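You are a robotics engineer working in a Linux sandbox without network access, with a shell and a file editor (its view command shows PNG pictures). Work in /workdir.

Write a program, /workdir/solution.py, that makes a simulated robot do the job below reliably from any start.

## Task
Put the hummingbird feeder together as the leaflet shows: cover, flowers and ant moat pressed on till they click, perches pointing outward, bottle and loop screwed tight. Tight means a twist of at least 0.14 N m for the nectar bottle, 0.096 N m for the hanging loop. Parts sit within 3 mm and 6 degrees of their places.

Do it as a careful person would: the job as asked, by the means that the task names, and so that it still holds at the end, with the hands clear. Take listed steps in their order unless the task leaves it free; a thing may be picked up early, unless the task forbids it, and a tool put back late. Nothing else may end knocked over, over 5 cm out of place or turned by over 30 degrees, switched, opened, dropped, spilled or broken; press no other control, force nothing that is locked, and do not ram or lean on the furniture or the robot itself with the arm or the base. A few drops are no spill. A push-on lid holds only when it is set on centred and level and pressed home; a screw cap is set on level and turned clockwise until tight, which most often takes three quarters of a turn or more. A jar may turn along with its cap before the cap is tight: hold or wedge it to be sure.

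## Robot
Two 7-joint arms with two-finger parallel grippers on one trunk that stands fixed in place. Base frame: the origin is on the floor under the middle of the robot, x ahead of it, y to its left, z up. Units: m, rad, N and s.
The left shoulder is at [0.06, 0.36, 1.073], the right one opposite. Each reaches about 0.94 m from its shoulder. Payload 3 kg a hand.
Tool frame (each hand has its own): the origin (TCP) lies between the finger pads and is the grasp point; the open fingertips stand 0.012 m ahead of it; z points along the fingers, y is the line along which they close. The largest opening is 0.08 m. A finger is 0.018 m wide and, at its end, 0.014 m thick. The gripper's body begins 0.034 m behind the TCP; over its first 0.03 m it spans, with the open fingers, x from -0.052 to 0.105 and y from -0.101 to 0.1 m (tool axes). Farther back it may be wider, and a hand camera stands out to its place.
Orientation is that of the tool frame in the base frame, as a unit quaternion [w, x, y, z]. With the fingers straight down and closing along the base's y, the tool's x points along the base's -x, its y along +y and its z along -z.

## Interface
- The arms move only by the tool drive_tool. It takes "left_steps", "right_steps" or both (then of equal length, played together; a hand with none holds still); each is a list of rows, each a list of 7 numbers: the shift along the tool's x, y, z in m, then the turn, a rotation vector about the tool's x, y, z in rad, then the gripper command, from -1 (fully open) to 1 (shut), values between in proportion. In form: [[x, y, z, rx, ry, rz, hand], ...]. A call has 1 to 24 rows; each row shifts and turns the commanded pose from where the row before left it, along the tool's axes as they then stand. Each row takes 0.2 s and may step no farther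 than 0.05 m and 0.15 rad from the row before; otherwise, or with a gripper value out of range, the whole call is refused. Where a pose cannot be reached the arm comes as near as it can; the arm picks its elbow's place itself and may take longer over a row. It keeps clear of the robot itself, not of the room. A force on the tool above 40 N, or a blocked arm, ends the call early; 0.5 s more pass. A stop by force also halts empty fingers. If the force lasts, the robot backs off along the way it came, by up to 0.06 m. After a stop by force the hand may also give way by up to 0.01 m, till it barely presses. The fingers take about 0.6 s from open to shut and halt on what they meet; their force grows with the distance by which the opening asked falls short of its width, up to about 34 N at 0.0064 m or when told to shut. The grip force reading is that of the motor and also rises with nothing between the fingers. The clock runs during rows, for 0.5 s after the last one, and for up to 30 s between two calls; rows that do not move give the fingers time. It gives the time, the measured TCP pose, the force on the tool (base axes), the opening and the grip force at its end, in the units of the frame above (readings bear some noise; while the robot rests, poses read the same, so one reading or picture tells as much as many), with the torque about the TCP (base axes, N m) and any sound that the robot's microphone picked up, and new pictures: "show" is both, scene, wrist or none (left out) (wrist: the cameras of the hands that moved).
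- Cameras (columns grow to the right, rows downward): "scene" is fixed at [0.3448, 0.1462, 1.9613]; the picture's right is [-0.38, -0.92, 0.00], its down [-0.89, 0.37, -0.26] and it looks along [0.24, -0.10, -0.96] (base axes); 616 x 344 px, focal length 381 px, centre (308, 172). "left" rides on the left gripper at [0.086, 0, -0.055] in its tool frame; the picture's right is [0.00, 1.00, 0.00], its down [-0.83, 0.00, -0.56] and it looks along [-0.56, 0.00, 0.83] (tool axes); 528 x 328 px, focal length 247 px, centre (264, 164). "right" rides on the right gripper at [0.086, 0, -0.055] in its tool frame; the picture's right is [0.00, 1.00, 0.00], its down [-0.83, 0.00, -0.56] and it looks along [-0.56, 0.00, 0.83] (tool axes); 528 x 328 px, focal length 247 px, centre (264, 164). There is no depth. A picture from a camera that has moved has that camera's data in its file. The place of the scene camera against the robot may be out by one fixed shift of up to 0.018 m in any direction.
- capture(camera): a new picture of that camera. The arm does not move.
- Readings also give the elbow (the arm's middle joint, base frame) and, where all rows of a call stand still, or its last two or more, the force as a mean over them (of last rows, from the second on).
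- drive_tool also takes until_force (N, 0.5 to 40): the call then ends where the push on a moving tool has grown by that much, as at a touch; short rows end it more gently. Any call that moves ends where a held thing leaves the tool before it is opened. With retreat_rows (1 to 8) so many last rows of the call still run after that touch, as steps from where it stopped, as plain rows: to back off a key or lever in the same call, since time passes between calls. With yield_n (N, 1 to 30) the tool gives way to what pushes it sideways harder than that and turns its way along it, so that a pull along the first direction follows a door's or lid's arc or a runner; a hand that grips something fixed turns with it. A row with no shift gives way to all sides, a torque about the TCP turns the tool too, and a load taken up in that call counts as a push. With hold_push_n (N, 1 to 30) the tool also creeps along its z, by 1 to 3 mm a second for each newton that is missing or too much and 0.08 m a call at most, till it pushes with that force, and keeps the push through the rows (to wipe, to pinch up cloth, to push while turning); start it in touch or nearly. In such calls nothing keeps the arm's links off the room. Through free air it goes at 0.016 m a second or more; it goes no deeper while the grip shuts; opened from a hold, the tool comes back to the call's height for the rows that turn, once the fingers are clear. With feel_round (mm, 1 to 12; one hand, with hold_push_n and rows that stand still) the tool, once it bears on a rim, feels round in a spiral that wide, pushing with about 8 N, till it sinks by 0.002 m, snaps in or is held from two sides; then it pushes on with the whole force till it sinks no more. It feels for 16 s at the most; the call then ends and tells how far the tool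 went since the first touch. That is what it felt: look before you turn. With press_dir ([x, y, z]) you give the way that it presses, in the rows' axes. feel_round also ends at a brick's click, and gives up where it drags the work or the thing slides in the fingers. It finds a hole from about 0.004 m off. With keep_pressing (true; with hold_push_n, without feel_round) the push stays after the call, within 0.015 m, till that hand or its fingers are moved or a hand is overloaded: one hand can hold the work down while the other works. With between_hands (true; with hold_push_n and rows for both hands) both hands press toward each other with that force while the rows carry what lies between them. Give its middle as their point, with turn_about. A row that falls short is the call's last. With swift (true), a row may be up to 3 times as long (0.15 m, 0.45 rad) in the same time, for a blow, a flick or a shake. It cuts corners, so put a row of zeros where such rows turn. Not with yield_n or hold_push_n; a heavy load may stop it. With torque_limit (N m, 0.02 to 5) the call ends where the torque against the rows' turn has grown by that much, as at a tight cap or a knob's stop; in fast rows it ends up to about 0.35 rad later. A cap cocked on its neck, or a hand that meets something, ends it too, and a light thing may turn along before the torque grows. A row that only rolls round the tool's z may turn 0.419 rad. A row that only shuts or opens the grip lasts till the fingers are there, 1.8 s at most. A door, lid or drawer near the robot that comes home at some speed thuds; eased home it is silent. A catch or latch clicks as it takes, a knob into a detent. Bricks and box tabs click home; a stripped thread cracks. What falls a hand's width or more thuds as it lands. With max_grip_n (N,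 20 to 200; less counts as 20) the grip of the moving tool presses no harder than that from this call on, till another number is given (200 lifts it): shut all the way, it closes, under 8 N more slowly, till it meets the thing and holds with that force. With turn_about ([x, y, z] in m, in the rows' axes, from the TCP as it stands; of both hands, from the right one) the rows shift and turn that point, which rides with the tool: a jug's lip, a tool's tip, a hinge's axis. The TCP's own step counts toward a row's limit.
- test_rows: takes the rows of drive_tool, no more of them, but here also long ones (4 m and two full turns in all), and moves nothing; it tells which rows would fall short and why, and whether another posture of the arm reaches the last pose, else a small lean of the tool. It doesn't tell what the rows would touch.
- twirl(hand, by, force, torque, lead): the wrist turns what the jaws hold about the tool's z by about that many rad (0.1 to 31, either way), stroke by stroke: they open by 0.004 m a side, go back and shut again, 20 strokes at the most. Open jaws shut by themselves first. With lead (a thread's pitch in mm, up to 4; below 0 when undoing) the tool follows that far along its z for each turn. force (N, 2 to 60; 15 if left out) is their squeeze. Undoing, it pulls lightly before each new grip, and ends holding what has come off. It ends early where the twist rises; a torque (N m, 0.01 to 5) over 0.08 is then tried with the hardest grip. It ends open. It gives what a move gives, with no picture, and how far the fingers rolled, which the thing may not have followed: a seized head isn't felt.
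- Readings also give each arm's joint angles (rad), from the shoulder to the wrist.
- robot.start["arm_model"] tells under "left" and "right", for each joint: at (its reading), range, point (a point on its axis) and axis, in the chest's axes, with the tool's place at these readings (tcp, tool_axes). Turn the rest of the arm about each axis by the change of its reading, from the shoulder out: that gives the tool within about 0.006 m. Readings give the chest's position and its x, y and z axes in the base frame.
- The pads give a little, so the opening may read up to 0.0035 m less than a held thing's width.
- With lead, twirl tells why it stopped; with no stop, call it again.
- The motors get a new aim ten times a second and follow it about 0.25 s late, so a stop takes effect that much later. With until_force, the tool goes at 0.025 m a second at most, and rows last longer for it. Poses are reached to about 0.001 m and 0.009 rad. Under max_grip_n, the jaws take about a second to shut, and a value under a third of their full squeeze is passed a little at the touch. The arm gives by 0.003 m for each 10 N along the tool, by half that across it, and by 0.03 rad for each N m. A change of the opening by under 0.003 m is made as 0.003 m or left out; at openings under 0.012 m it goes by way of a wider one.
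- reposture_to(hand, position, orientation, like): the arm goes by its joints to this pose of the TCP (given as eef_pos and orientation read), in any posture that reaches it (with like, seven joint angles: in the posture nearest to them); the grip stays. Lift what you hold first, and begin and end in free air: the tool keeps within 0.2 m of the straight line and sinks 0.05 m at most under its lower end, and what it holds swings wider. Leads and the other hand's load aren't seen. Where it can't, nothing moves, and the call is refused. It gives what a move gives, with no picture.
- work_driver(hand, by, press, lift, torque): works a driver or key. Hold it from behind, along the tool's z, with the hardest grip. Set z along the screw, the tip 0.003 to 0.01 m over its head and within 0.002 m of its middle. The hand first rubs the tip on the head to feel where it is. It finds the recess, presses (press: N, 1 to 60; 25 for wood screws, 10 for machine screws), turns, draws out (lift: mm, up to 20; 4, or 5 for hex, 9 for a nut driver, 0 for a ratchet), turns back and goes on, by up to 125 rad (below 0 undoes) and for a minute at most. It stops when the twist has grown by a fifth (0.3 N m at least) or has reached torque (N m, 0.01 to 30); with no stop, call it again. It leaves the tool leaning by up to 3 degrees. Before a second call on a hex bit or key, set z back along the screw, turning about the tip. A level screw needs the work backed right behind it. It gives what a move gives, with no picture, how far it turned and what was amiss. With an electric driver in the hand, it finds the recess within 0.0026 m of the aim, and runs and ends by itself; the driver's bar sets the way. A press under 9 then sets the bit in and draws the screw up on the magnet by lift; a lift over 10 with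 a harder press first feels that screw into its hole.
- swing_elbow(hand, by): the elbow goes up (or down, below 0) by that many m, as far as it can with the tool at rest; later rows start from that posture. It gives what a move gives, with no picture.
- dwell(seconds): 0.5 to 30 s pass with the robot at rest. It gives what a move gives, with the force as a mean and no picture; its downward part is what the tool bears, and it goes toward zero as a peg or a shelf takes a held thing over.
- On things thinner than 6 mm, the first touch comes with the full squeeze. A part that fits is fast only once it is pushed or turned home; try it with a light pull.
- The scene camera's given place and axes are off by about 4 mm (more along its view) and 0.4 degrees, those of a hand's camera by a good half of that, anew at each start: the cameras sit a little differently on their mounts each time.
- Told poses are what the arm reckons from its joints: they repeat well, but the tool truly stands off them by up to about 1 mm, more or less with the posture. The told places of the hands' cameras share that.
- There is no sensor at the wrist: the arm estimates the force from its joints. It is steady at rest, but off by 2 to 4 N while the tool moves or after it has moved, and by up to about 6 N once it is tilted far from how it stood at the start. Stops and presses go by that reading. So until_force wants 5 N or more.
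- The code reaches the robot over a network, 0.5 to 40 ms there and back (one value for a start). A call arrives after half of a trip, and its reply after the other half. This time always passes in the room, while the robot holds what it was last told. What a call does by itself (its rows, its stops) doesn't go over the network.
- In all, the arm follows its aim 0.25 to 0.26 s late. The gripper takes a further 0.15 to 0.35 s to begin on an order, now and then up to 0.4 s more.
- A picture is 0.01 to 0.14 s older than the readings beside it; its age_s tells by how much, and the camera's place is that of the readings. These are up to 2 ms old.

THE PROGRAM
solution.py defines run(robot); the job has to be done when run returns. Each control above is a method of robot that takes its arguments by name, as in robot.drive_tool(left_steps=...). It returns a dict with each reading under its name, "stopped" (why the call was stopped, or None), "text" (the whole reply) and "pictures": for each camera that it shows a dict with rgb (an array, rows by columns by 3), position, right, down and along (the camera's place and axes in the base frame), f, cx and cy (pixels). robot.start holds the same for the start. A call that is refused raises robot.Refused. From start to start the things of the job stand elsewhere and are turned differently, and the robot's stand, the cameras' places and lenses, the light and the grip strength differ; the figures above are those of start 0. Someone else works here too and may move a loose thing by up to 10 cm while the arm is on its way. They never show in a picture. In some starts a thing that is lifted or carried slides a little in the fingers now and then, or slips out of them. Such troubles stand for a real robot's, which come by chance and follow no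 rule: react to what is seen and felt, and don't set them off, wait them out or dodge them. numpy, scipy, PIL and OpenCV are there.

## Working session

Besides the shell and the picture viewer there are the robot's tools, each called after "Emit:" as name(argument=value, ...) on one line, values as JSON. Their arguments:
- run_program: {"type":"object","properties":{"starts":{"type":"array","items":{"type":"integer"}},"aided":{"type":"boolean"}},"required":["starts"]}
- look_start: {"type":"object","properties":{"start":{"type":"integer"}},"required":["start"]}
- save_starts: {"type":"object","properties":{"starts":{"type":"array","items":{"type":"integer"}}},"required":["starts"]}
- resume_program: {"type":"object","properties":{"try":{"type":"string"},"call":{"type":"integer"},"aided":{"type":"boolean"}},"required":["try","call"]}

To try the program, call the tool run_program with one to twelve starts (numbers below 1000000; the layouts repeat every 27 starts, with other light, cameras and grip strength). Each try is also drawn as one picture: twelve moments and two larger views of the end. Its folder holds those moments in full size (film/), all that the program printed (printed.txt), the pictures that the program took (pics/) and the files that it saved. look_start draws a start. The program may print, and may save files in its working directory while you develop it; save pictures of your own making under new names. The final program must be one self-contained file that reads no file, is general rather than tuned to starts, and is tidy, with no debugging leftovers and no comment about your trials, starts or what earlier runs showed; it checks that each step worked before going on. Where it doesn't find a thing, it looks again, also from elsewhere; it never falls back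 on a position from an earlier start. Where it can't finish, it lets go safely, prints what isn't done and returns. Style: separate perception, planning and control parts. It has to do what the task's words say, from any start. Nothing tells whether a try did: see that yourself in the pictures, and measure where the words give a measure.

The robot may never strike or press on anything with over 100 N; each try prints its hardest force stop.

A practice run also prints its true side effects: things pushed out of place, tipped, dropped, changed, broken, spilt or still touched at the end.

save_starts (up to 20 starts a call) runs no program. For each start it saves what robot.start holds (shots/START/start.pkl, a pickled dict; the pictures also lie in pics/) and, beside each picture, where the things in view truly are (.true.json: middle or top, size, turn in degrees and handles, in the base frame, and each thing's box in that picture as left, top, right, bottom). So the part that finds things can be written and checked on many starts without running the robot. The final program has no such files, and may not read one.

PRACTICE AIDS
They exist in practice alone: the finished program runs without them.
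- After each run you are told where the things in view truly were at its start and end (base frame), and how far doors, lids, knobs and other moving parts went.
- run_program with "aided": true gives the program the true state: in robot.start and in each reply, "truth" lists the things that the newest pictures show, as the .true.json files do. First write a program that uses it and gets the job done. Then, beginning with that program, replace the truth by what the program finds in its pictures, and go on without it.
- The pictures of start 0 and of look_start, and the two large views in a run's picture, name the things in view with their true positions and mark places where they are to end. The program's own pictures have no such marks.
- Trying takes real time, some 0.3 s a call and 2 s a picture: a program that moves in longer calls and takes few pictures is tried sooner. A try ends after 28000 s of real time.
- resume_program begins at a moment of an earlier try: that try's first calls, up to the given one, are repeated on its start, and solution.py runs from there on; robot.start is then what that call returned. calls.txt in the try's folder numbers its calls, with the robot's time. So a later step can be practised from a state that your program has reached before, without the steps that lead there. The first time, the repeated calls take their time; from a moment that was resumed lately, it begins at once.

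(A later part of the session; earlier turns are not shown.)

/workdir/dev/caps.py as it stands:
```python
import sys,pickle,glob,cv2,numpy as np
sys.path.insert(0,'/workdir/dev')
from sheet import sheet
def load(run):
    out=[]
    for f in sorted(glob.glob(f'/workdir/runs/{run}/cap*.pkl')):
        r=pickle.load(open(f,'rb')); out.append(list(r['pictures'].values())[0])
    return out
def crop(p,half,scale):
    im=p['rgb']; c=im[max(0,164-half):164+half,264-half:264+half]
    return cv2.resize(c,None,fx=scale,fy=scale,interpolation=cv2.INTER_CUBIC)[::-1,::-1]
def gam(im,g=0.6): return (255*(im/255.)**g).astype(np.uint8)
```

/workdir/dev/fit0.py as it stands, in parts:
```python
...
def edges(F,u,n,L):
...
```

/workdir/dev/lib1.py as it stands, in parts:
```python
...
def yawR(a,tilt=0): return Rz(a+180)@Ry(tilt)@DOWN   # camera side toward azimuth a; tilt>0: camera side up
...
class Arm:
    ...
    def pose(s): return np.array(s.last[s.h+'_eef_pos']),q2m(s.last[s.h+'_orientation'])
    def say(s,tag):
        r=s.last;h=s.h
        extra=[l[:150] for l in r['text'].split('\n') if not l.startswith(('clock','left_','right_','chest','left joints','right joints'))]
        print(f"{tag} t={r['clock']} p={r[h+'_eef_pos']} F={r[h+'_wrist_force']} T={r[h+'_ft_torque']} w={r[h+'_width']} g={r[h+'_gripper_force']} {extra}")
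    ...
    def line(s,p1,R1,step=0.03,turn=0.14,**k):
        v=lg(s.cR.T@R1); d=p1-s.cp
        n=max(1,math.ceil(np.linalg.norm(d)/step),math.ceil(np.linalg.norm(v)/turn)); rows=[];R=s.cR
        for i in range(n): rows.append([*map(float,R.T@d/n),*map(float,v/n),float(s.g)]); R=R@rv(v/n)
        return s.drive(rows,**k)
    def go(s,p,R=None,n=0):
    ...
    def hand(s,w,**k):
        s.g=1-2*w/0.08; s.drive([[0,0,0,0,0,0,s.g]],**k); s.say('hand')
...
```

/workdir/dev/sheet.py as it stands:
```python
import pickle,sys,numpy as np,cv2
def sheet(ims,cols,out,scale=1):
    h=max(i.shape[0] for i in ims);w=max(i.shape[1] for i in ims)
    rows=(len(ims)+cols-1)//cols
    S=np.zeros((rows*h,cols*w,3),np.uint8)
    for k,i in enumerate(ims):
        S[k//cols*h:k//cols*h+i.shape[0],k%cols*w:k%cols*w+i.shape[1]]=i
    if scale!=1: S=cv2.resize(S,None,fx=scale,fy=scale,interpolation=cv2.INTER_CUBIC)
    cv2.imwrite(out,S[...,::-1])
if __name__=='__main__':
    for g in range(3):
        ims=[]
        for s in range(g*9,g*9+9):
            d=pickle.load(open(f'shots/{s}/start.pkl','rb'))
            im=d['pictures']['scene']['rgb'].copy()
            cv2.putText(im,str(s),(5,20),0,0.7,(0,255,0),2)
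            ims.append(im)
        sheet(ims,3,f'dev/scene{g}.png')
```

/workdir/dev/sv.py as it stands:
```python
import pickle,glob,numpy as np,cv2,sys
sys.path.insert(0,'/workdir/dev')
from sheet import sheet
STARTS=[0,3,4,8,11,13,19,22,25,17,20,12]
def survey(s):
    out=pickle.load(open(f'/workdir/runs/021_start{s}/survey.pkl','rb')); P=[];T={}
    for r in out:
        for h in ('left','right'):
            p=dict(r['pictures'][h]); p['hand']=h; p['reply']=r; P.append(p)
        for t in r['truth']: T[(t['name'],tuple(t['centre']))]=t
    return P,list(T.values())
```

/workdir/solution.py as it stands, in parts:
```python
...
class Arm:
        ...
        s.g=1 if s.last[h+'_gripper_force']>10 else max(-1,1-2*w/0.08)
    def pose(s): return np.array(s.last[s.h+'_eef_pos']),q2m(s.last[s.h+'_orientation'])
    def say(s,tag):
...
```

Emit:
run_program(starts=[8], aided=true)

```text
start 8: the program ran to its end; ended at 42 s after 23 calls; force stops 0; side effects: none; picture: runs/022_start8/film.png
truly, at the start (base frame, m): feeder base middle [0.729, -0.16, 0.898], turned -96.0 degrees; feeder perch middle [0.599, 0.153, 0.893], turned -79.0 degrees; feeder perch middle [0.589, 0.241, 0.893], turned -167.0 degrees; feeder perch middle [0.601, 0.33, 0.893], turned 84.0 degrees; feeder perch middle [0.567, 0.404, 0.893], turned -111.0 degrees; feeder cover middle [0.578, 0.02, 0.898], turned 81.0 degrees; feeder flower middle [0.543, 0.129, 0.892], turned 5.0 degrees; feeder flower middle [0.508, 0.18, 0.892], turned 60.0 degrees; feeder flower middle [0.496, 0.328, 0.892], turned -79.0 degrees; feeder flower middle [0.632, 0.395, 0.892], turned 84.0 degrees; nectar bottle middle [0.838, -0.412, 0.913], turned -124.0 degrees; ant moat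 middle [0.491, -0.105, 0.902], turned 154.0 degrees; hanging loop middle [0.538, -0.404, 0.893], turned 88.0 degrees; feeder leaflet middle [0.77, 0.21, 1.018], turned -90.0 degrees; gift tag drawer middle [0.608, -0.243, 0.754], slid to 0.0 (shut 0.0, open 0.28); ribbon drawer middle [0.608, 0.203, 0.754], slid to 0.0 (shut 0.0, open 0.28)
truly, at the end (base frame, m): feeder base middle [0.729, -0.16, 0.898], turned -96.0 degrees; feeder perch middle [0.599, 0.153, 0.893], turned -79.0 degrees; feeder perch middle [0.589, 0.241, 0.893], turned -167.0 degrees; feeder perch middle [0.601, 0.33, 0.893], turned 84.0 degrees; feeder perch middle [0.567, 0.404, 0.893], turned -111.0 degrees; feeder cover middle [0.578, 0.02, 0.898], turned 81.0 degrees; feeder flower middle [0.543, 0.129, 0.892], turned 5.0 degrees; feeder flower middle [0.508, 0.18, 0.892], turned 60.0 degrees; feeder flower middle [0.496, 0.328, 0.892], turned -79.0 degrees; feeder flower middle [0.632, 0.395, 0.892], turned 84.0 degrees; nectar bottle middle [0.838, -0.412, 0.913], turned -124.0 degrees; ant moat middle [0.491, -0.105, 0.902], turned 154.0 degrees; hanging loop middle [0.538, -0.404, 0.893], turned 88.0 degrees; feeder leaflet middle [0.77, 0.21, 1.018], turned -90.0 degrees; ribbon drawer middle [0.608, 0.203, 0.754], slid to 0.0 (shut 0.0, open 0.28)
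truly, parts that move: gift tag drawer slides from 0 (shut) to 280 (open) mm: 0 at the start, 0 to 0 on the way, 0 at the end; ribbon drawer slides from 0 (shut) to 280 (open) mm: 0 at the start, 0 to 0 on the way, 0 at the end
(array([0.4996, 0.1497, 1.1496]), array([[-0.999998,  0.002   ,  0.      ],
       [ 0.002   ,  0.999998,  0.      ],
       [ 0.      ,  0.      , -1.      ]]))
hand t=15.4 p=[0.5008, 0.1498, 1.1498] F=[-3.1, 0.0, 1.0] T=[0.15, -0.18, -0.14] w=0.0303 g=0.0 []
hand t=26.6 p=[0.5991, -0.3595, 1.0988] F=[0.2, 1.0, 0.4] T=[0.0, 0.08, 0.14] w=0.0 g=30.8 []
  go err [-83.4   0.7  74.5] [-0.1  0.2 -0.1] [0.614, 0.384, -0.562, 2.176, 0.019, -0.572, 0.201]
wall t=35.2 p=[0.8565, -0.2995, 1.0934] F=[0.9, 1.6, -0.9] T=[-0.36, -0.04, -0.26] w=0.0 g=30.6 []
tip [ 0.87086988 -0.2995      1.09770192]
  go err [-83.6   0.7  74.2] [-0.3 -0.   0.2] [0.63, -0.295, -0.482, 2.264, -0.342, 0.642, 0.347]
  go err [-82.5   2.   75. ] [0.2 0.2 0.2] [0.639, 0.033, -0.724, 1.511, 0.024, 1.607, -0.436]
  go err [-82.5   1.7  75.6] [-0.   0.2 -0.3] [0.496, -0.225, -0.572, 1.833, -0.45, 1.374, 1.215]
```

```bash
cd /workdir; cat > dev/h1.py <<'E'
import sys; sys.path.insert(0,'/workdir/dev')
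from caps import *
from scipy.spatial.transform import Rotation as Rot
P=load('022_start8'); ims=[]
def rect(p,O,ex,ey,xs,ys):
    X,Y=np.meshgrid(xs,ys); c=(O+X[...,None]*ex+Y[...,None]*ey-p['position'])@np.c_[p['right'],p['down'],p['along']]
    im=gam(cv2.remap(p['rgb'],(c[...,0]/c[...,2]*p['f']+263.5).astype(np.float32),(c[...,1]/c[...,2]*p['f']+163.5).astype(np.float32),cv2.INTER_CUBIC),0.7).copy()
    for x in np.arange(-0.14,0.141,0.02): im[::6,np.argmin(abs(xs-x))]=(255,0,0) if abs(x)<1e-6 else (0,200,255)
    for y in np.arange(-0.02,0.21,0.02): im[np.argmin(abs(ys-y)),::6]=(255,0,0) if abs(y)<1e-6 else (0,200,255)
    return im
xs=np.arange(-0.15,0.15,0.0006); ys=np.arange(0.22,-0.03,-0.0006)
for p in P[:3]: ims.append(rect(p,np.array([0.5,0.15,1.15]),np.array([1,0,0]),np.array([0,0,1]),xs,ys))
ims.append(P[3]['rgb'][::-1,::-1])
sheet(ims,2,'dev/a.png')
E
python dev/h1.py
```

```text
(no output)
```

View /workdir/dev/a.png

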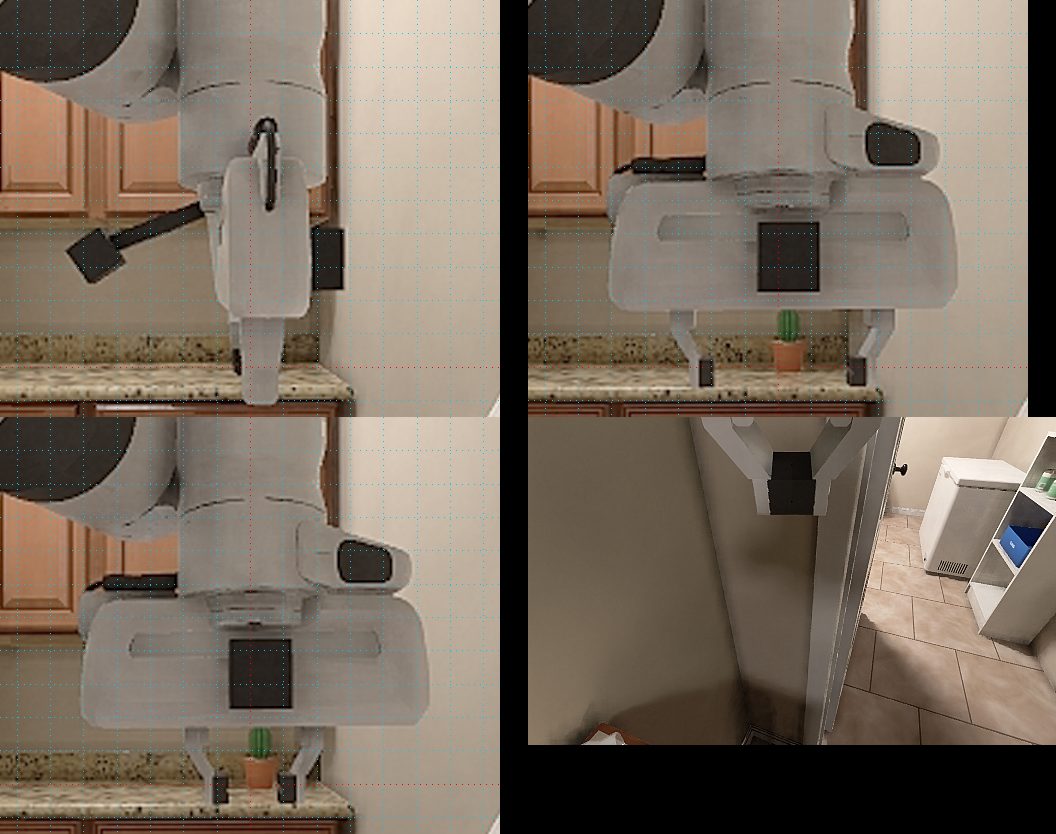

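```bash
cd /workdir; cat dev/lib1.py > solution.py; cat >> solution.py <<'E'

def run(robot):
    r=Arm(robot,'right')
    r.go([0.6,-0.3,1.1],yawR(180,0)); r.hand(0); r.go([0.85,-0.27,1.03],yawR(180,-52)); print(r.last['right_joint angles'])
    r.line(r.cp+[0.08,0,0],r.cR,0.005,until_force=7); r.say('wall'); p,R=r.pose(); print('tip',p+R@[-0.009,0,0.012]); print(r.last['right_joint angles'])
    r.go([0.7,-0.3,1.1],yawR(180,-30))
    m=robot.start['arm_model']['right']
    for k,v in m.items(): print(k,v)
E
```

```text
(no output)
```

Emit:
run_program(starts=[8])

```text
start 8: the program ran to its end; ended at 10 s after 5 calls; force stops 0; side effects: none; picture: runs/023_start8/film.png
truly, at the start (base frame, m): feeder base middle [0.729, -0.16, 0.898], turned -96.0 degrees; feeder perch middle [0.599, 0.153, 0.893], turned -79.0 degrees; feeder perch middle [0.589, 0.241, 0.893], turned -167.0 degrees; feeder perch middle [0.601, 0.33, 0.893], turned 84.0 degrees; feeder perch middle [0.567, 0.404, 0.893], turned -111.0 degrees; feeder cover middle [0.578, 0.02, 0.898], turned 81.0 degrees; feeder flower middle [0.543, 0.129, 0.892], turned 5.0 degrees; feeder flower middle [0.508, 0.18, 0.892], turned 60.0 degrees; feeder flower middle [0.496, 0.328, 0.892], turned -79.0 degrees; feeder flower middle [0.632, 0.395, 0.892], turned 84.0 degrees; nectar bottle middle [0.838, -0.412, 0.913], turned -124.0 degrees; ant moat middle [0.491, -0.105, 0.902], turned 154.0 degrees; hanging loop middle [0.538, -0.404, 0.893], turned 88.0 degrees; feeder leaflet middle [0.77, 0.21, 1.018], turned -90.0 degrees; gift tag drawer middle [0.608, -0.243, 0.754], slid to 0.0 (shut 0.0, open 0.28); ribbon drawer middle [0.608, 0.203, 0.754], slid to 0.0 (shut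 0.0, open 0.28)
truly, at the end (base frame, m): feeder base middle [0.729, -0.16, 0.898], turned -96.0 degrees; feeder perch middle [0.599, 0.153, 0.893], turned -79.0 degrees; feeder perch middle [0.589, 0.241, 0.893], turned -167.0 degrees; feeder perch middle [0.601, 0.33, 0.893], turned 84.0 degrees; feeder perch middle [0.567, 0.404, 0.893], turned -111.0 degrees; feeder cover middle [0.578, 0.02, 0.898], turned 81.0 degrees; feeder flower middle [0.543, 0.129, 0.892], turned 5.0 degrees; feeder flower middle [0.508, 0.18, 0.892], turned 60.0 degrees; feeder flower middle [0.496, 0.328, 0.892], turned -79.0 degrees; feeder flower middle [0.632, 0.395, 0.892], turned 84.0 degrees; nectar bottle middle [0.838, -0.412, 0.913], turned -124.0 degrees; ant moat middle [0.491, -0.105, 0.902], turned 154.0 degrees; hanging loop middle [0.538, -0.404, 0.893], turned 88.0 degrees; feeder leaflet middle [0.77, 0.21, 1.018], turned -90.0 degrees; gift tag drawer middle [0.608, -0.243, 0.754], slid to 0.0 (shut 0.0, open 0.28); ribbon drawer middle [0.608, 0.203, 0.754], slid to 0.0 (shut 0.0, open 0.28)
truly, parts that move: gift tag drawer slides from 0 (shut) to 280 (open) mm: 0 at the start, 0 to 0 on the way, 0 at the end; ribbon drawer slides from 0 (shut) to 280 (open) mm: 0 at the start, 0 to 0 on the way, 0 at the end
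hand t=2.9 p=[0.5996, -0.3003, 1.0999] F=[-1.1, 0.2, -0.8] T=[0.0, -0.14, 0.05] w=0.0 g=31.1 []
[0.304, 0.588, -0.257, 1.738, -0.248, -0.073, 0.412]
wall t=7.7 p=[0.8845, -0.2707, 1.0308] F=[-0.3, 1.2, 0.1] T=[-0.15, -0.03, -0.03] w=0.0 g=31.0 ["stopped in row 9 (right hand): the force on the tool changed by as much as was asked; the commanded pose now lies on the row's line, as far along as t"]
tip [ 0.89949619 -0.27074041  1.03046449]
[0.232, 0.682, -0.183, 1.567, -0.23, 0.0, 0.375]
at [0.26093, -0.07278, 0.08796, 1.99997, 0.00663, 1.21423, 0.34627]
range [[-2.86234, 2.86234], [-1.72788, 1.72788], [-2.86234, 2.86234], [0.10472, 3.03687], [-2.86234, 2.86234], [-0.57596, 3.12414], [-3.64774, 2.07694]]
point [[0.06, -0.36, 0.0], [0.06, -0.36, 0.0], [0.0378, -0.3659, 0.3152], [0.1151, -0.3378, 0.3211], [0.4805, -0.2054, 0.2644], [0.4805, -0.2054, 0.2644], [0.5633, -0.1755, 0.1574]]
axis [[0.0, 0.0, 1.0], [-0.2579, 0.9662, 0.0], [-0.0703, -0.0188, 0.9973], [-0.3416, 0.9398, -0.0064], [0.8815, 0.318, -0.3491], [-0.3394, 0.9407, -0.0001], [-0.0001, -0.0001, -1.0]]
slides [False, False, False, False, False, False, False]
tcp [0.5632, -0.1755, 0.0574]
tool_axes [[-1.0, 0.0, 0.0001], [0.0, 1.0, -0.0001], [-0.0001, -0.0001, -1.0]]
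```

```bash
cd /workdir; grep -h -A9 "^def \(base\|cover\|perch\|flower\|moat\|loop\|bottle\)" dev/m[2-5].py | grep -v "^--" | cut -c1-260 | grep -v "^jobs\|^x\|^P\|^for\|^ims\|^sheet\|^show\|^pickle\|^free\|^print" | head -48; python -c "
import pickle
x=pickle.load(open('dev/x5.pkl','rb')); print({k:round(float(v)*1000,2) for k,v in x.items()})
m=pickle.load(open('shots/0/start.pkl','rb'))['arm_model']['left']; print(m['axis'][6],m['range'][6],m['at'][6])"
```

```text
def cover(x): return [lathe([(x['cR'],x['cz']),(x['cR'],x['cz']-.001)],96)+[x['cx'],x['cy'],x['tz']]]
def coverL(x): return [lathe([(x['cR'],x['lz']),(x['cR'],x['lz']-.001)],96)+[x['lx'],x['ly'],x['tz']]]
HE=[h+k for h in 'LR' for k in ('x','y','z','rx','ry','rz')]
fr=HE+'cx cy cR cz lx ly lz'.split()
fr+=['Lf','Rf']
def base(x):
    pcs=[lathe([(x['bR'],x['bH'])],96),lathe([(x['bR']-.0005,x['bH']-.002),(x['br'],.002)],96)]
    for k in range(4):
        R=Rz(x['ba']+k*np.pi/2)
        pcs+=[box(.05,x['tl'],-x['tw'],x['tw'],0,x['tt'])@R.T,box(x['pr']-x['pa'],x['pr']+x['pa'],-x['pb'],x['pb'],x['tt'],x['ph'])@R.T]
    return [V+[x['bx'],x['by'],x['tz']] for V in pcs]
fr='bx by ba bR bH tl tw tt pr pa pb ph'.split()
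# perch
def perch(x):
    pcs=[box(-x['ca'],x['ca'],-x['cb'],x['cb'],0,x['chh']),box(0,x['sl'],-x['sw'],x['sw'],x['rz']-x['sw'],x['sz']),np.vstack([ball([x['sl'],s*x['rl'],x['rz']],x['rr']) for s in(-1,1)])]
    return [V@Rz(x['qa']).T+[x['qx'],x['qy'],x['tz']+x['qz']] for V in pcs]
fr='qx qy qa qz ca cb chh sl sw sz rl rr rz'.split()
# flower
def flower(x):
    pcs=[lathe([(x['fr'],0),(x['fr'],x['fh'])],32)]+[lathe([(x['prr'],x['pz0']),(x['prr'],x['pz1'])],24,(x['pc'],0))@Rz(k*2*np.pi/5).T for k in range(5)]
    return [V@Rz(x['fa']).T+[x['fx'],x['fy'],x['tz']+x['fz']] for V in pcs]
fr='fx fy fa fr pc prr pz0 pz1 fz'.split()
# moat
def moat(x):
    return [lathe([(x['mr'],x['mz']),(x['mR'],x['mH'])],64)+[x['mx'],x['my'],x['tz']]]
def moat2(x): return moat(x)+[lathe([(.008,0),(.008,.026)],24)+[x['mx'],x['my'],x['tz']],lathe([(.003,.026),(.003,.035)],24)+[x['mx'],x['my'],x['tz']],ring(x['mR'],x['mH'])+[x['mx'],x['my'],x['tz']]]
fr='mx my mR mH mr'.split()
def loop(x):
    a=np.arange(17)*np.pi/8;c=np.c_[x['uR']*np.cos(a),0*a,x['uc']+x['uR']*np.sin(a)]
    return TL(x,[lathe([(x['ur'],0),(x['ur'],x['uh'])],12)]+[np.vstack([ball(c[i],x['uw']),ball(c[i+1],x['uw'])]) for i in range(16)])
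fr='ux uy uz ua ut us ur uh uc uR uw'.split()
{'Lx': -0.73, 'Ly': 1.33, 'Lz': 0.79, 'Lrx': 1.87, 'Lry': -1.76, 'Lrz': 3.87, 'Lf': 0.0, 'Rx': 1.5, 'Ry': -1.6, 'Rz': 1.48, 'Rrx': 0.83, 'Rry': -1.72, 'Rrz': -1.15, 'Rf': 0.0, 'tz': 885.0, 'bx': 674.58, 'by': -231.35, 'ba': -2943.19, 'bR': 62.0, 'bH': 25.67, 'br': 58.0, 'tl': 81.07, 'tw': 7.39, 'tt': 5.82, 'pr': 73.66, 'pa': 2.74, 'pb': 2.8, 'ph': 16.83, 'cx': 634.79, 'cy': -30.8, 'cR': 62.76, 'cz': 7.95, 'cz0': 6.0, 'lx': 634.59, 'ly': -29.84, 'lz': 8.08, 'qx': 597.51, 'qy': 123.12, 'qa': -1124.84, 'ca': 6.6, 'cb': 6.76, 'chh': 16.32, 'sl': 26.54, 'sw': 2.09, 'sz': 4.26, 'rl': 15.51, 'rr': 2.48, 'rz': 2.27, 'qz': 0.29, 'fx': 651.87, 'fy': 221.09, 'fa': -2945.85, 'fr': 8.84, 'fh': 11.0, 'pc': 7.59, 'prr': 5.99, 'pz0': 12.0, 'pz1': 13.78, 'fz': 0.29, 'sp': 0.0, 'mx': 874.43, 'my': -394.3, 'mR': 26.01, 'mH': 23.08, 'mr': 22.02, 'mz': 0.0, 'ox': 894.38, 'oy': -263.6, 'oz': 912.62, 'oa': 1778.41, 'ot': -2.99, 'nr': 21.19, 'n1': 19.39, 's1': 30.57, 'oR': 28.06, 's2': 93.24, 'tr': 20.85, 't1': 105.87, 'dr': 13.64, 'd1': 108.54, 'gr_': 3.5, 'g1': 118.0, 'o0': 0.72, 'ux': 735.13, 'uy': -360.56, 'uz': 898.34, 'ua': 3289.84, 'ut': 284.5, 'us': 6.25, 'ur': 9.81, 'uh': 11.25, 'uc': 25.19, 'uR': 11.54, 'uw': 2.56}
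[0.0007, -0.0006, 1.0] [-3.64774, 2.07694] 0.36949
```

```bash
mkdir -p /workdir/dev/src; cd /workdir/dev/src; cat > 00_geometry.py <<'E'
"""Puts the hummingbird feeder together in the order of its leaflet.

Perception  finds the top, the leaflet and the parts in the hand cameras' pictures.
Planning    chooses grasps, places and ways that the arms reach and that touch nothing else.
Control     moves the arms, picks, presses and screws, and checks every step.

Lengths are in metres and angles in degrees. A pose is a 4 x 4 matrix.
"""
import itertools
import math
from collections import namedtuple
from functools import cached_property

import cv2
import numpy as np
from scipy.spatial.transform import Rotation

# ======================================================================================
# Geometry
# ======================================================================================

X, Y, Z = np.eye(3)


def frame(position=(0, 0, 0), axes=np.eye(3)):
    pose = np.eye(4)
    pose[:3, :3], pose[:3, 3] = axes, position
    return pose


def rotation(vector):
    """The rotation matrix of a rotation vector given in rad."""
    return cv2.Rodrigues(np.asarray(vector, float))[0]


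def rotation_vector(axes):
    return Rotation.from_matrix(axes).as_rotvec()


def turn(axis, angle):
    return frame(axes=rotation(axis * math.radians(angle)))


def inverse(pose):
    return frame(-pose[:3, 3] @ pose[:3, :3], pose[:3, :3].T)


def moved(pose, points):
    return points @ pose[:3, :3].T + pose[:3, 3]


def shifted(pose, shift):
    return frame(shift) @ pose


def turned(pose, angle, centre=None):
    """The pose turned about the vertical through a centre, by default its own origin."""
    centre = pose[:3, 3] if centre is None else centre
    return frame(centre) @ turn(Z, angle) @ frame(-centre) @ pose


def azimuth(vector):
    return math.degrees(math.atan2(vector[1], vector[0]))


def polar(radius, angle):
    return radius * np.array([math.cos(math.radians(angle)), math.sin(math.radians(angle)), 0])


def wrapped(angle, period=360):
    return (angle + period / 2) % period - period / 2


def unit(vector):
    return vector / max(np.linalg.norm(vector), 1e-12)


def angle_between(a, b):
    return math.degrees(math.acos(np.clip(unit(a) @ unit(b), -1, 1)))


def apart(a, b):
    """The horizontal distance between two points."""
    return math.hypot(a[0] - b[0], a[1] - b[1])


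def box(xs, ys, zs):
    return np.array(list(itertools.product(xs, ys, zs)), float)


def lathe(profile, sides=48):
    """Points on the rings (radius, height) of a body of revolution."""
    a = np.arange(sides) * 2 * np.pi / sides
    return np.vstack([np.c_[r * np.cos(a), r * np.sin(a), np.full(sides, z)] for r, z in profile])


def capsule(a, b, radius):
    k = np.arange(48) + 0.5
    z = 1 - k / 24
    ball = radius * np.c_[np.sqrt(1 - z * z) * np.cos(2.4 * k), np.sqrt(1 - z * z) * np.sin(2.4 * k), z]
    return np.vstack([ball + a, ball + b])


def around(points, count):
    return [moved(turn(Z, 360 * k / count), points) for k in range(count)]


E
cat > 10_parts.py <<'E'
# ======================================================================================
# The parts of the kit and the gripper
# ======================================================================================

# A convex piece. Only the outlines of sharp pieces are used to measure a pose.
Solid = namedtuple("Solid", "points colour sharp", defaults=[True])

TAB_RADIUS = 0.0738     # of the square pegs on the base's four tabs
PEG_RADIUS = 0.046      # of the four round pegs on the cover
PEG = lathe([(0.0035, 0.010), (0.0035, 0.017)], 24) + PEG_RADIUS * X
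RING_HEIGHT = 0.0252    # of the middle of the loop's ring over the mouth of its nut
RING = [RING_HEIGHT * Z + 0.0115 * np.array([math.cos(a), 0, math.sin(a)]) for a in np.arange(17) * np.pi / 8]


class Kind:
    """A kind of part. Its origin is the middle of its underside as it sits in the feeder."""

    def __init__(self, name, count, colour, symmetry, solids, rest=np.eye(4)):
        self.name, self.count, self.colour, self.solids = name, count, colour, solids
        self.symmetry = symmetry    # the turn after which it looks the same as it lies; 0 if round
        self.rest = rest            # its pose as it lies, from the point of the top under its middle
        self.points = np.vstack([solid.points for solid in solids])
        self.radius = np.linalg.norm(moved(rest, self.points)[:, :2], axis=1).max()

    @cached_property
    def cloud(self):
        """Points a few millimetres apart that fill the part."""
        random = np.random.default_rng(0)
        mixed = [self.points]
        for solid in self.solids:
            a, b = solid.points[random.integers(len(solid.points), size=(2, 3000))]
            mixed.append(a + (b - a) * random.random((3000, 1)))
        mixed = np.vstack(mixed)
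        step = 0.003 if self.radius < 0.035 else 0.007
        return mixed[np.unique(np.round(mixed / step), axis=0, return_index=True)[1]]


BASE = Kind("base", 1, "red", 90, [
    Solid(lathe([(0.062, 0.025), (0.062, 0.0257)], 96), "red"),
    Solid(lathe([(0.056, 0.001), (0.0612, 0.010), (0.0615, 0.024)]), "red", False),
    *(Solid(tab, "red") for tab in around(box((0.05, 0.0812), (-0.0074, 0.0074), (0, 0.0059)), 4)),
    *(Solid(peg, "red") for peg in around(box((-0.0028, 0.0028), (-0.0028, 0.0028), (0.006, 0.0169))
                                          + TAB_RADIUS * X, 4))])
PERCH = Kind("perch", 4, "black", 360, [
    Solid(box((-0.0067, 0.0067), (-0.0068, 0.0068), (0.0002, 0.0166)), "black"),
    Solid(box((0, 0.0265), (-0.0021, 0.0021), (0.0004, 0.0045)), "black"),
    Solid(capsule((0.0265, -0.0155, 0.0025), (0.0265, 0.0155, 0.0025), 0.0025), "black")])
COVER = Kind("cover", 1, "red", 0, [
    Solid(lathe([(0.0628, 0.007), (0.0628, 0.008)], 96), "red"),
    Solid(lathe([(0.058, 0.001), (0.061, 0.010)]), "red", False),
    Solid(lathe([(0.0245, 0.010), (0.0245, 0.027)]), "red", False),
    *(Solid(peg, "red", False) for peg in around(PEG, 4))])
FLOWER = Kind("flower", 4, "yellow", 72, [
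    Solid(lathe([(0.0088, 0.0003), (0.0088, 0.0113)], 32), "yellow"),
    *(Solid(petal, "yellow") for petal in around(lathe([(0.006, 0.0123), (0.006, 0.0141)], 24) + 0.0076 * X, 5))])
BOTTLE = Kind("bottle", 1, "clear", 360, [
    Solid(lathe([(0.0212, 0), (0.0212, 0.0194)]), "clear"),
    Solid(lathe([(0.0212, 0.0194), (0.028, 0.0306), (0.028, 0.0932), (0.0209, 0.1059)]), "clear"),
    Solid(lathe([(0.0136, 0.1059), (0.0136, 0.1085)]), "red"),
    Solid(lathe([(0.0035, 0.1085), (0.0035, 0.118)], 24), "red")],
    rest=frame((-0.059, 0, 0.0277)) @ turn(Y, 90))
MOAT = Kind("moat", 1, "green", 0, [
    Solid(lathe([(0.026, 0.018), (0.026, 0.0231)], 64), "green"),
    Solid(lathe([(0.021, 0), (0.0255, 0.008), (0.0257, 0.018)]), "green", False),
    Solid(lathe([(0.003, 0.026), (0.003, 0.035)], 16), "metal", False)])
LOOP = Kind("loop", 1, "black", 360, [
    Solid(lathe([(0.0098, 0), (0.0098, 0.0113)], 24), "black"),
    *(Solid(capsule(a, b, 0.0026), "black") for a, b in zip(RING, RING[1:]))],
    rest=frame((-0.018, 0, 0.0133)) @ turn(Y, 106) @ turn(Z, 90))
KINDS = (BASE, PERCH, COVER, FLOWER, BOTTLE, MOAT, LOOP)


class Part:
    def __init__(self, kind, pose):
        self.kind, self.pose = kind, pose

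    @property
    def position(self):
        return self.pose[:3, 3]

    @property
    def footing(self):
        """For a part that lies on the top: the level frame under its middle."""
        return self.pose @ inverse(self.kind.rest)

    def solids(self):
        return [solid._replace(points=moved(self.pose, solid.points)) for solid in self.kind.solids]


CAMERA = np.array([0.086, 0, -0.055])       # in the tool's frame
CAMERA_AIM = np.array([-0.562, 0, 0.827])
FULL_OPENING = 0.08


def finger_shapes(opening):
    """The fingers' pads and shanks as convex pieces in the tool's frame."""
    pad = box((-0.0095, 0.0095), (-0.0005, 0.0145), (-0.0065, 0.0125))
    shank = np.vstack([box((-0.01, 0.01), (0.007, 0.016), (-0.004,)),
                       box((-0.011, 0.011), (0.011, 0.028), (-0.02, -0.04))])
    return [(piece + opening / 2 * Y) * (1, side, 1) for piece in (pad, shank) for side in (-1, 1)]


def gripper_boxes(opening):
    """The gripper as boxes [box, axis, low or high] in the tool's frame; the first two are the pads."""
    half = opening / 2
    fingers = [((-0.009, 0.009), sorted((side * (half + inner), side * (half + outer))), span)
               for inner, outer, span in ((0, 0.014, (-0.006, 0.012)), (0.008, 0.026, (-0.034, -0.008)))
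               for side in (-1, 1)]
    return np.array(fingers + [
        ((-0.021, 0.021), (-0.101, 0.101), (-0.066, -0.034)),       # body
        ((-0.032, 0.032), (-0.101, 0.101), (-0.107, -0.066)),
        ((-0.052, -0.020), (-0.019, 0.019), (-0.078, -0.042)),      # box on its back
        ((0.073, 0.106), (-0.015, 0.015), (-0.078, -0.044)),        # camera
        ((0.030, 0.080), (-0.005, 0.005), (-0.097, -0.065)),        # camera's stalk
        ((-0.025, 0.025), (-0.090, 0.090), (-0.150, -0.107)),       # wrist
        ((-0.046, 0.046), (-0.046, 0.046), (-0.270, -0.107))])


E
cat > 20_perception.py <<'E'
# ======================================================================================
# Perception
# ======================================================================================

class Trouble(Exception):
    """A step that cannot be done as things stand."""


class View:
    """A picture of a hand camera, with the pose of the camera and of the fingers in it."""

    def __init__(self, rgb, focal, centre, camera, fingers):
        self.rgb, self.focal, self.camera, self.fingers = rgb, focal, camera, fingers
        self.centre = np.array(centre) - 0.5
        self.white = np.median(rgb[::4, ::4].reshape(-1, 3), axis=0)

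    @property
    def eye(self):
        return self.camera[:3, 3]

    def local(self, points):
        return (points - self.eye) @ self.camera[:3, :3]

    def project(self, points):
        local = self.local(points)
        return local[..., :2] / np.maximum(local[..., 2:], 0.005) * self.focal + self.centre

    def rays(self, pixels):
        return np.c_[(pixels - self.centre) / self.focal, np.ones(len(pixels))] @ self.camera[:3, :3].T

    def at_height(self, pixels, height):
        rays = self.rays(pixels)
        return self.eye + rays * ((height - self.eye[2]) / np.minimum(rays[:, 2:], -1e-3))

    def shows(self, pixels, border=2):
        return ((pixels >= border) & (pixels < np.array(self.rgb.shape[1::-1]) - 1 - border)).all(axis=-1)

    def mask(self, shapes, grow=0):
        return fill(self.rgb.shape[:2], [self.project(shape) for shape in shapes], grow)

    @cached_property
    def finger_mask(self):
        return self.mask(self.fingers, grow=2)

    def balance_on(self, top):
        """Takes the colour of the top as white."""
        pixels = self.project(top.free_points)
        pixels = pixels[self.shows(pixels)].round().astype(int)
        pixels = pixels[~self.finger_mask[pixels[:, 1], pixels[:, 0]]]
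        colours = self.rgb[pixels[:, 1], pixels[:, 0]].astype(float)
        colours = colours[colours.min(axis=1, initial=255) > 0.55 * colours.max(axis=1, initial=0)]
        if len(colours) > 30:
            self.white = np.median(colours, axis=0)
            self.__dict__.pop("balanced", None)

    @cached_property
    def balanced(self):
        return cv2.GaussianBlur(self.rgb.astype(np.float32), (0, 0), 0.6) / np.maximum(self.white, 1).astype(np.float32)


def fill(size, polygons, grow=0):
    """The mask of the convex hulls of some sets of pixels."""
    mask = np.zeros(size, np.uint8)
    for pixels in polygons:
        corners = np.round(np.clip(pixels, -8000, 8000) * 16).astype(np.int32)
        cv2.fillConvexPoly(mask, cv2.convexHull(corners), 1, cv2.LINE_8, 4)
    if grow:
        mask = cv2.dilate(mask, disc(grow))
    return mask.astype(bool)


def disc(radius):
    return cv2.getStructuringElement(cv2.MORPH_ELLIPSE, (2 * radius + 1,) * 2)


def sample(image, pixels):
    pixels = pixels.astype(np.float32)
    return cv2.remap(image, pixels[..., 0], pixels[..., 1], cv2.INTER_LINEAR, borderMode=cv2.BORDER_REPLICATE)


def contrast(colours, colour):
    """A measure that is higher on a thing of this colour than beside it."""
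    r, g, b = np.moveaxis(colours, -1, 0)
    if colour == "black":
        return -colours.max(axis=-1)
    return {"red": r - g, "yellow": g - b, "green": g - r, "clear": 2.5 * b - 1.5 * r}[colour]


def hue_maps(image):
    """For red, yellow and green: from -1 where the image is not of that colour to 1 where it is."""
    r, g, b = cv2.split(image)
    redness, yellowness = (r - g) / (r + g + 0.08), (g - b) / (g + b + 0.08)
    maps = {"red": redness - 0.40, "green": -redness - 0.14,
            "yellow": np.minimum(yellowness - 0.33, 0.16 - np.abs(redness - 0.08))}
    return {colour: np.clip(value / 0.07, -1, 1) for colour, value in maps.items()}


# ---------------------------------------------------------------- the top and the leaflet

class Top:
    """The top of the dresser: a level rectangle with a wall behind it and the leaflet on it."""

    WALL_GAP = 0.012

    def __init__(self, pose, depth, width, leaflet):
        self.pose = pose                    # at the front right corner, x to the back, y to the left
        self.size = np.array([depth, width])
        self.leaflet = leaflet              # the corners of the sheet, foot first

    @property
    def height(self):
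        return self.pose[2, 3]

    def local(self, points):
        return (points - self.pose[:3, 3]) @ self.pose[:3, :3]

    def inset(self, points):
        """How far points lie within the edges."""
        local = self.local(points)[..., :2]
        return np.minimum(local, self.size - local).min(axis=-1)

    def leaflet_gap(self, points):
        """How far points lie from the part of the top that the leaflet stands over."""
        corners, local = self.local(self.leaflet)[:, :2], self.local(points)[..., :2]
        return np.linalg.norm(local - np.clip(local, corners.min(axis=0), corners.max(axis=0)), axis=-1)

    def grid(self, step):
        xs, ys = (np.arange(step, size, step) for size in self.size)
        return moved(self.pose, box(xs, ys, (0,)))

    @cached_property
    def free_points(self):
        points = self.grid(0.01)
        return points[self.leaflet_gap(points) > 0.01]

    def leaflet_cloud(self):
        foot_a, foot_b, head_b, head_a = self.leaflet
        rows = np.linspace([foot_a, foot_b], [head_a, head_b], 34)
        back = np.linspace([head_a, head_b], [head_a, head_b] * np.array([1, 1, 0]) + self.height * Z, 20)
        sides = np.linspace(rows[:, :], rows[:, :] * (1, 1, 0) + self.height * Z, 16)
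        return np.vstack([np.linspace(rows[:, 0], rows[:, 1], 42).reshape(-1, 3), back.reshape(-1, 3),
                          sides.reshape(-1, 3)])


def find_top_height(views):
    """The height at which the yellow and green specks of different views fall on each other."""
    specks = []
    for view in views:
        maps = hue_maps(view.balanced)
        mask = ((maps["yellow"] > 0) | (maps["green"] > 0)) & ~view.finger_mask
        _, _, stats, centres = cv2.connectedComponentsWithStats(mask.astype(np.uint8))
        specks.append(centres[1:][stats[1:, cv2.CC_STAT_AREA] > 25])
    heights = np.arange(0.5, min(view.eye[2] for view in views) - 0.15, 0.002)
    votes = np.zeros(len(heights))
    for k, height in enumerate(heights):
        points = [view.at_height(pixels, height) for view, pixels in zip(views, specks)]
        for a, b in itertools.combinations(points, 2):
            votes[k] += np.exp(-((a[:, None] - b) ** 2).sum(axis=2) / 0.006 ** 2).sum()
    if votes.max() < 5:
        raise Trouble("the parts are not in sight")
    return heights[votes.argmax()] - 0.010


def triangulate_marks(views):
    """Points in space whose marks are recognised in two views."""
    finder, matcher = cv2.SIFT_create(contrastThreshold=0.02), cv2.BFMatcher()
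    marks = [finder.detectAndCompute(cv2.cvtColor(view.rgb, cv2.COLOR_RGB2GRAY), (~view.finger_mask).astype(np.uint8))
             for view in views]
    points = [np.zeros((0, 3))]
    for (a, (keys_a, codes_a)), (b, (keys_b, codes_b)) in itertools.combinations(zip(views, marks), 2):
        if min(len(keys_a), len(keys_b)) < 3 or np.linalg.norm(a.eye - b.eye) < 0.08:
            continue
        pairs = [m for m, second in matcher.knnMatch(codes_a, codes_b, 2) if m.distance < 0.8 * second.distance]
        if not pairs:
            continue
        rays_a = a.rays(np.array([keys_a[m.queryIdx].pt for m in pairs]))
        rays_b = b.rays(np.array([keys_b[m.trainIdx].pt for m in pairs]))
        across = np.cross(rays_a, rays_b)
        size = np.maximum((across ** 2).sum(axis=1), 1e-9)
        depth = (np.cross(b.eye - a.eye, rays_b) * across).sum(axis=1) / size
        miss = np.abs(across @ (b.eye - a.eye)) / np.sqrt(size)
        points.append((a.eye + rays_a * depth[:, None])[(miss < 0.006) & (depth > 0.1) & (depth < 1)])
    return np.vstack(points)


def find_leaflet(views, height):
    """The corners of the leaning sheet, a little oversize, from the plane that most marks lie in."""
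    points = triangulate_marks(views)
    points = points[points[:, 2] > height + 0.025]
    best = np.zeros(len(points), bool)
    for a, b, c in np.random.default_rng(0).choice(points, (400, 3)) if len(points) else ():
        normal = unit(np.cross(b - a, c - a))
        near = np.abs((points - a) @ normal) < 0.006
        if 0.2 < abs(normal[2]) < 0.9 and near.sum() > best.sum():
            best = near
    if best.sum() < 20:
        raise Trouble("the leaflet is not in sight")
    middle = points[best].mean(axis=0)
    normal = np.linalg.svd(points[best] - middle, full_matrices=False)[2][2]
    across = unit(np.cross(Z, normal))
    upward = np.cross(normal, across)
    sideways = np.sort((points[best] - middle) @ across)
    left, right = sideways[1] - 0.025, sideways[-2] + 0.025
    foot, head = ((z - middle[2]) / upward[2] for z in (height, max(points[best, 2].max(), height + 0.27)))
    return np.array([middle + s * across + u * upward
                     for s, u in ((left, foot), (right, foot), (right, head), (left, head))])


def find_top(views):
    """The top, whose edges are the first steps to the dark band on the way out from its middle."""
    height = find_top_height(views)
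    leaflet = find_leaflet(views, height)
    foot = leaflet[:2].mean(axis=0)
    step, xs, ys = 0.003, np.arange(-0.5, 0.5, 0.003), np.arange(-1.0, 1.0, 0.003)

    def steps(yaw):
        """Logarithms of the blue channel on the plane, for each view, in a frame at the leaflet's foot."""
        points = moved(frame(foot) @ turn(Z, yaw), box(xs, ys, (0,))).reshape(len(xs), len(ys), 3)
        layers = []
        for view in views:
            pixels = view.project(points)
            hidden = sample((view.finger_mask | view.mask([leaflet])).astype(np.float32), pixels) > 0
            layers.append(np.where(view.shows(pixels) & ~hidden, np.log(sample(view.balanced[..., 2], pixels) + 0.05),
                                   np.nan))
        return np.array(layers)

    def profile(layers, axis):
        """The mean fall of brightness along an axis, across each line."""
        fall = np.moveaxis(layers, axis + 1, 0)
        fall = np.clip(fall[:-2] - fall[2:], -0.6, 0.6)
        return np.nansum(fall, axis=(1, 2)) / (np.isfinite(fall).sum(axis=(1, 2)) + 40)

    def edge(falls, places, start, way):
        order = np.arange(len(falls))[::way]
        order = order[(places[order + 1] - start) * way > 0]
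        strong = way * falls[order] > 0.5 * (way * falls[order]).max()
        first = order[strong.argmax():][:4]
        return places[first[(way * falls[first]).argmax()] + 1]

    lean = azimuth(leaflet[3] - leaflet[0])
    near = np.abs(ys - np.clip(ys, -0.4, 0.1)) == 0
    yaw = max(lean + np.arange(-3, 3.1, 1.0), key=lambda a: -profile(steps(a)[:, :, near], 0).min())
    layers = steps(yaw)
    front = edge(profile(layers[:, :, near], 0), xs, -0.02, -1)
    falls = profile(layers[:, (xs > front + 0.01) & (xs < -0.01)], 1)
    right, left = edge(falls, ys, 0, -1), edge(falls, ys, 0, 1)
    back = edge(profile(layers[:, :, (ys > right + 0.01) & (ys < left - 0.01)], 0), xs, 0.05, 1)
    pose = frame(foot) @ turn(Z, yaw) @ frame((front, right, 0))
    return Top(pose, back - front + step, left - right, leaflet)


# ---------------------------------------------------------------- finding parts on the top

Sighting = namedtuple("Sighting", "kind pose quality weight")


class Plan:
    """A view thrown onto the plane of the top, with a map for each colour. Unseen ground counts as 0."""

    STEP, BORDER = 0.0015, 0.12

    def __init__(self, view, top, hiding=()):
        self.view, self.top = view, top
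        xs, ys = (np.arange(-self.BORDER, size + self.BORDER, self.STEP) for size in top.size)
        points = moved(top.pose, np.stack(np.meshgrid(xs, ys, [0.0]), axis=-1)[:, :, 0])
        pixels = view.project(points)
        hidden = view.finger_mask | view.mask([top.leaflet, *hiding], grow=2)
        self.seen = view.shows(pixels) & (sample(hidden.astype(np.float32), pixels) == 0)
        self.on_top = self.seen & (top.inset(points) > 0.003)
        image = sample(view.balanced, pixels)
        self.maps = hue_maps(image)
        coloured = cv2.dilate((np.maximum.reduce(list(self.maps.values())) > 0).astype(np.uint8), disc(2)) > 0
        light = np.where(self.on_top, image.max(axis=2), 0)
        ground = cv2.morphologyEx(light, cv2.MORPH_CLOSE, np.ones((31, 31), np.uint8))
        self.maps["black"] = np.clip((0.55 - light / (ground + 0.01)) / 0.1, -1, 1) * (self.on_top & ~coloured)
        self.maps["clear"] = self._clear_map(image, coloured)
        self.maps = {colour: (value * self.seen).astype(np.float32) for colour, value in self.maps.items()}

    def _clear_map(self, image, coloured):
        """The bottle is bluer than the ground about it."""
        r, _, b = cv2.split(cv2.GaussianBlur(image, (0, 0), 1.5))
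        blue = (b - r) / (b + r + 0.08)
        weight = (self.on_top & ~coloured & (b > 0.4)).astype(np.float32)
        ground = 0
        for _ in range(3):
            ground = cv2.blur(blue * weight, (161, 161)) / (cv2.blur(weight, (161, 161)) + 1e-4)
            weight *= blue - ground < 0.02
        return np.clip((blue - ground - 0.02) / 0.02, -1, 1) * ~coloured

    def cells(self, points):
        """Where points appear in the plan."""
        eye = self.view.eye
        scale = (self.top.height - eye[2]) / np.minimum(points[:, 2:] - eye[2], -0.005)
        return (self.top.local(eye + (points - eye) * scale)[:, :2] + self.BORDER) / self.STEP

    def point(self, cell, height):
        ground = moved(self.top.pose, np.append(np.asarray(cell) * self.STEP - self.BORDER, 0))
        return ground + (self.view.eye - ground) * height / (self.view.eye[2] - self.top.height)

    def cover(self, parts, grow=0):
        return fill(self.seen.shape, [self.cells(solid.points) for part in parts for solid in part.solids()], grow)

    def match(self, parts, slack, ignored=None):
        """How well parts agree with the maps at the best shift within the slack: score, area, seen area, shift."""
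        solids = sorted((solid for part in parts for solid in part.solids() if solid.colour in self.maps),
                        key=lambda solid: solid.points[:, 2].mean())
        cells = [self.cells(solid.points) for solid in solids]
        low = np.floor(np.vstack(cells).min(axis=0)).astype(int)
        size = np.ceil(np.vstack(cells).max(axis=0)).astype(int) - low + 1
        if size.max() > 400:
            return 0, 1, 0, np.zeros(3)
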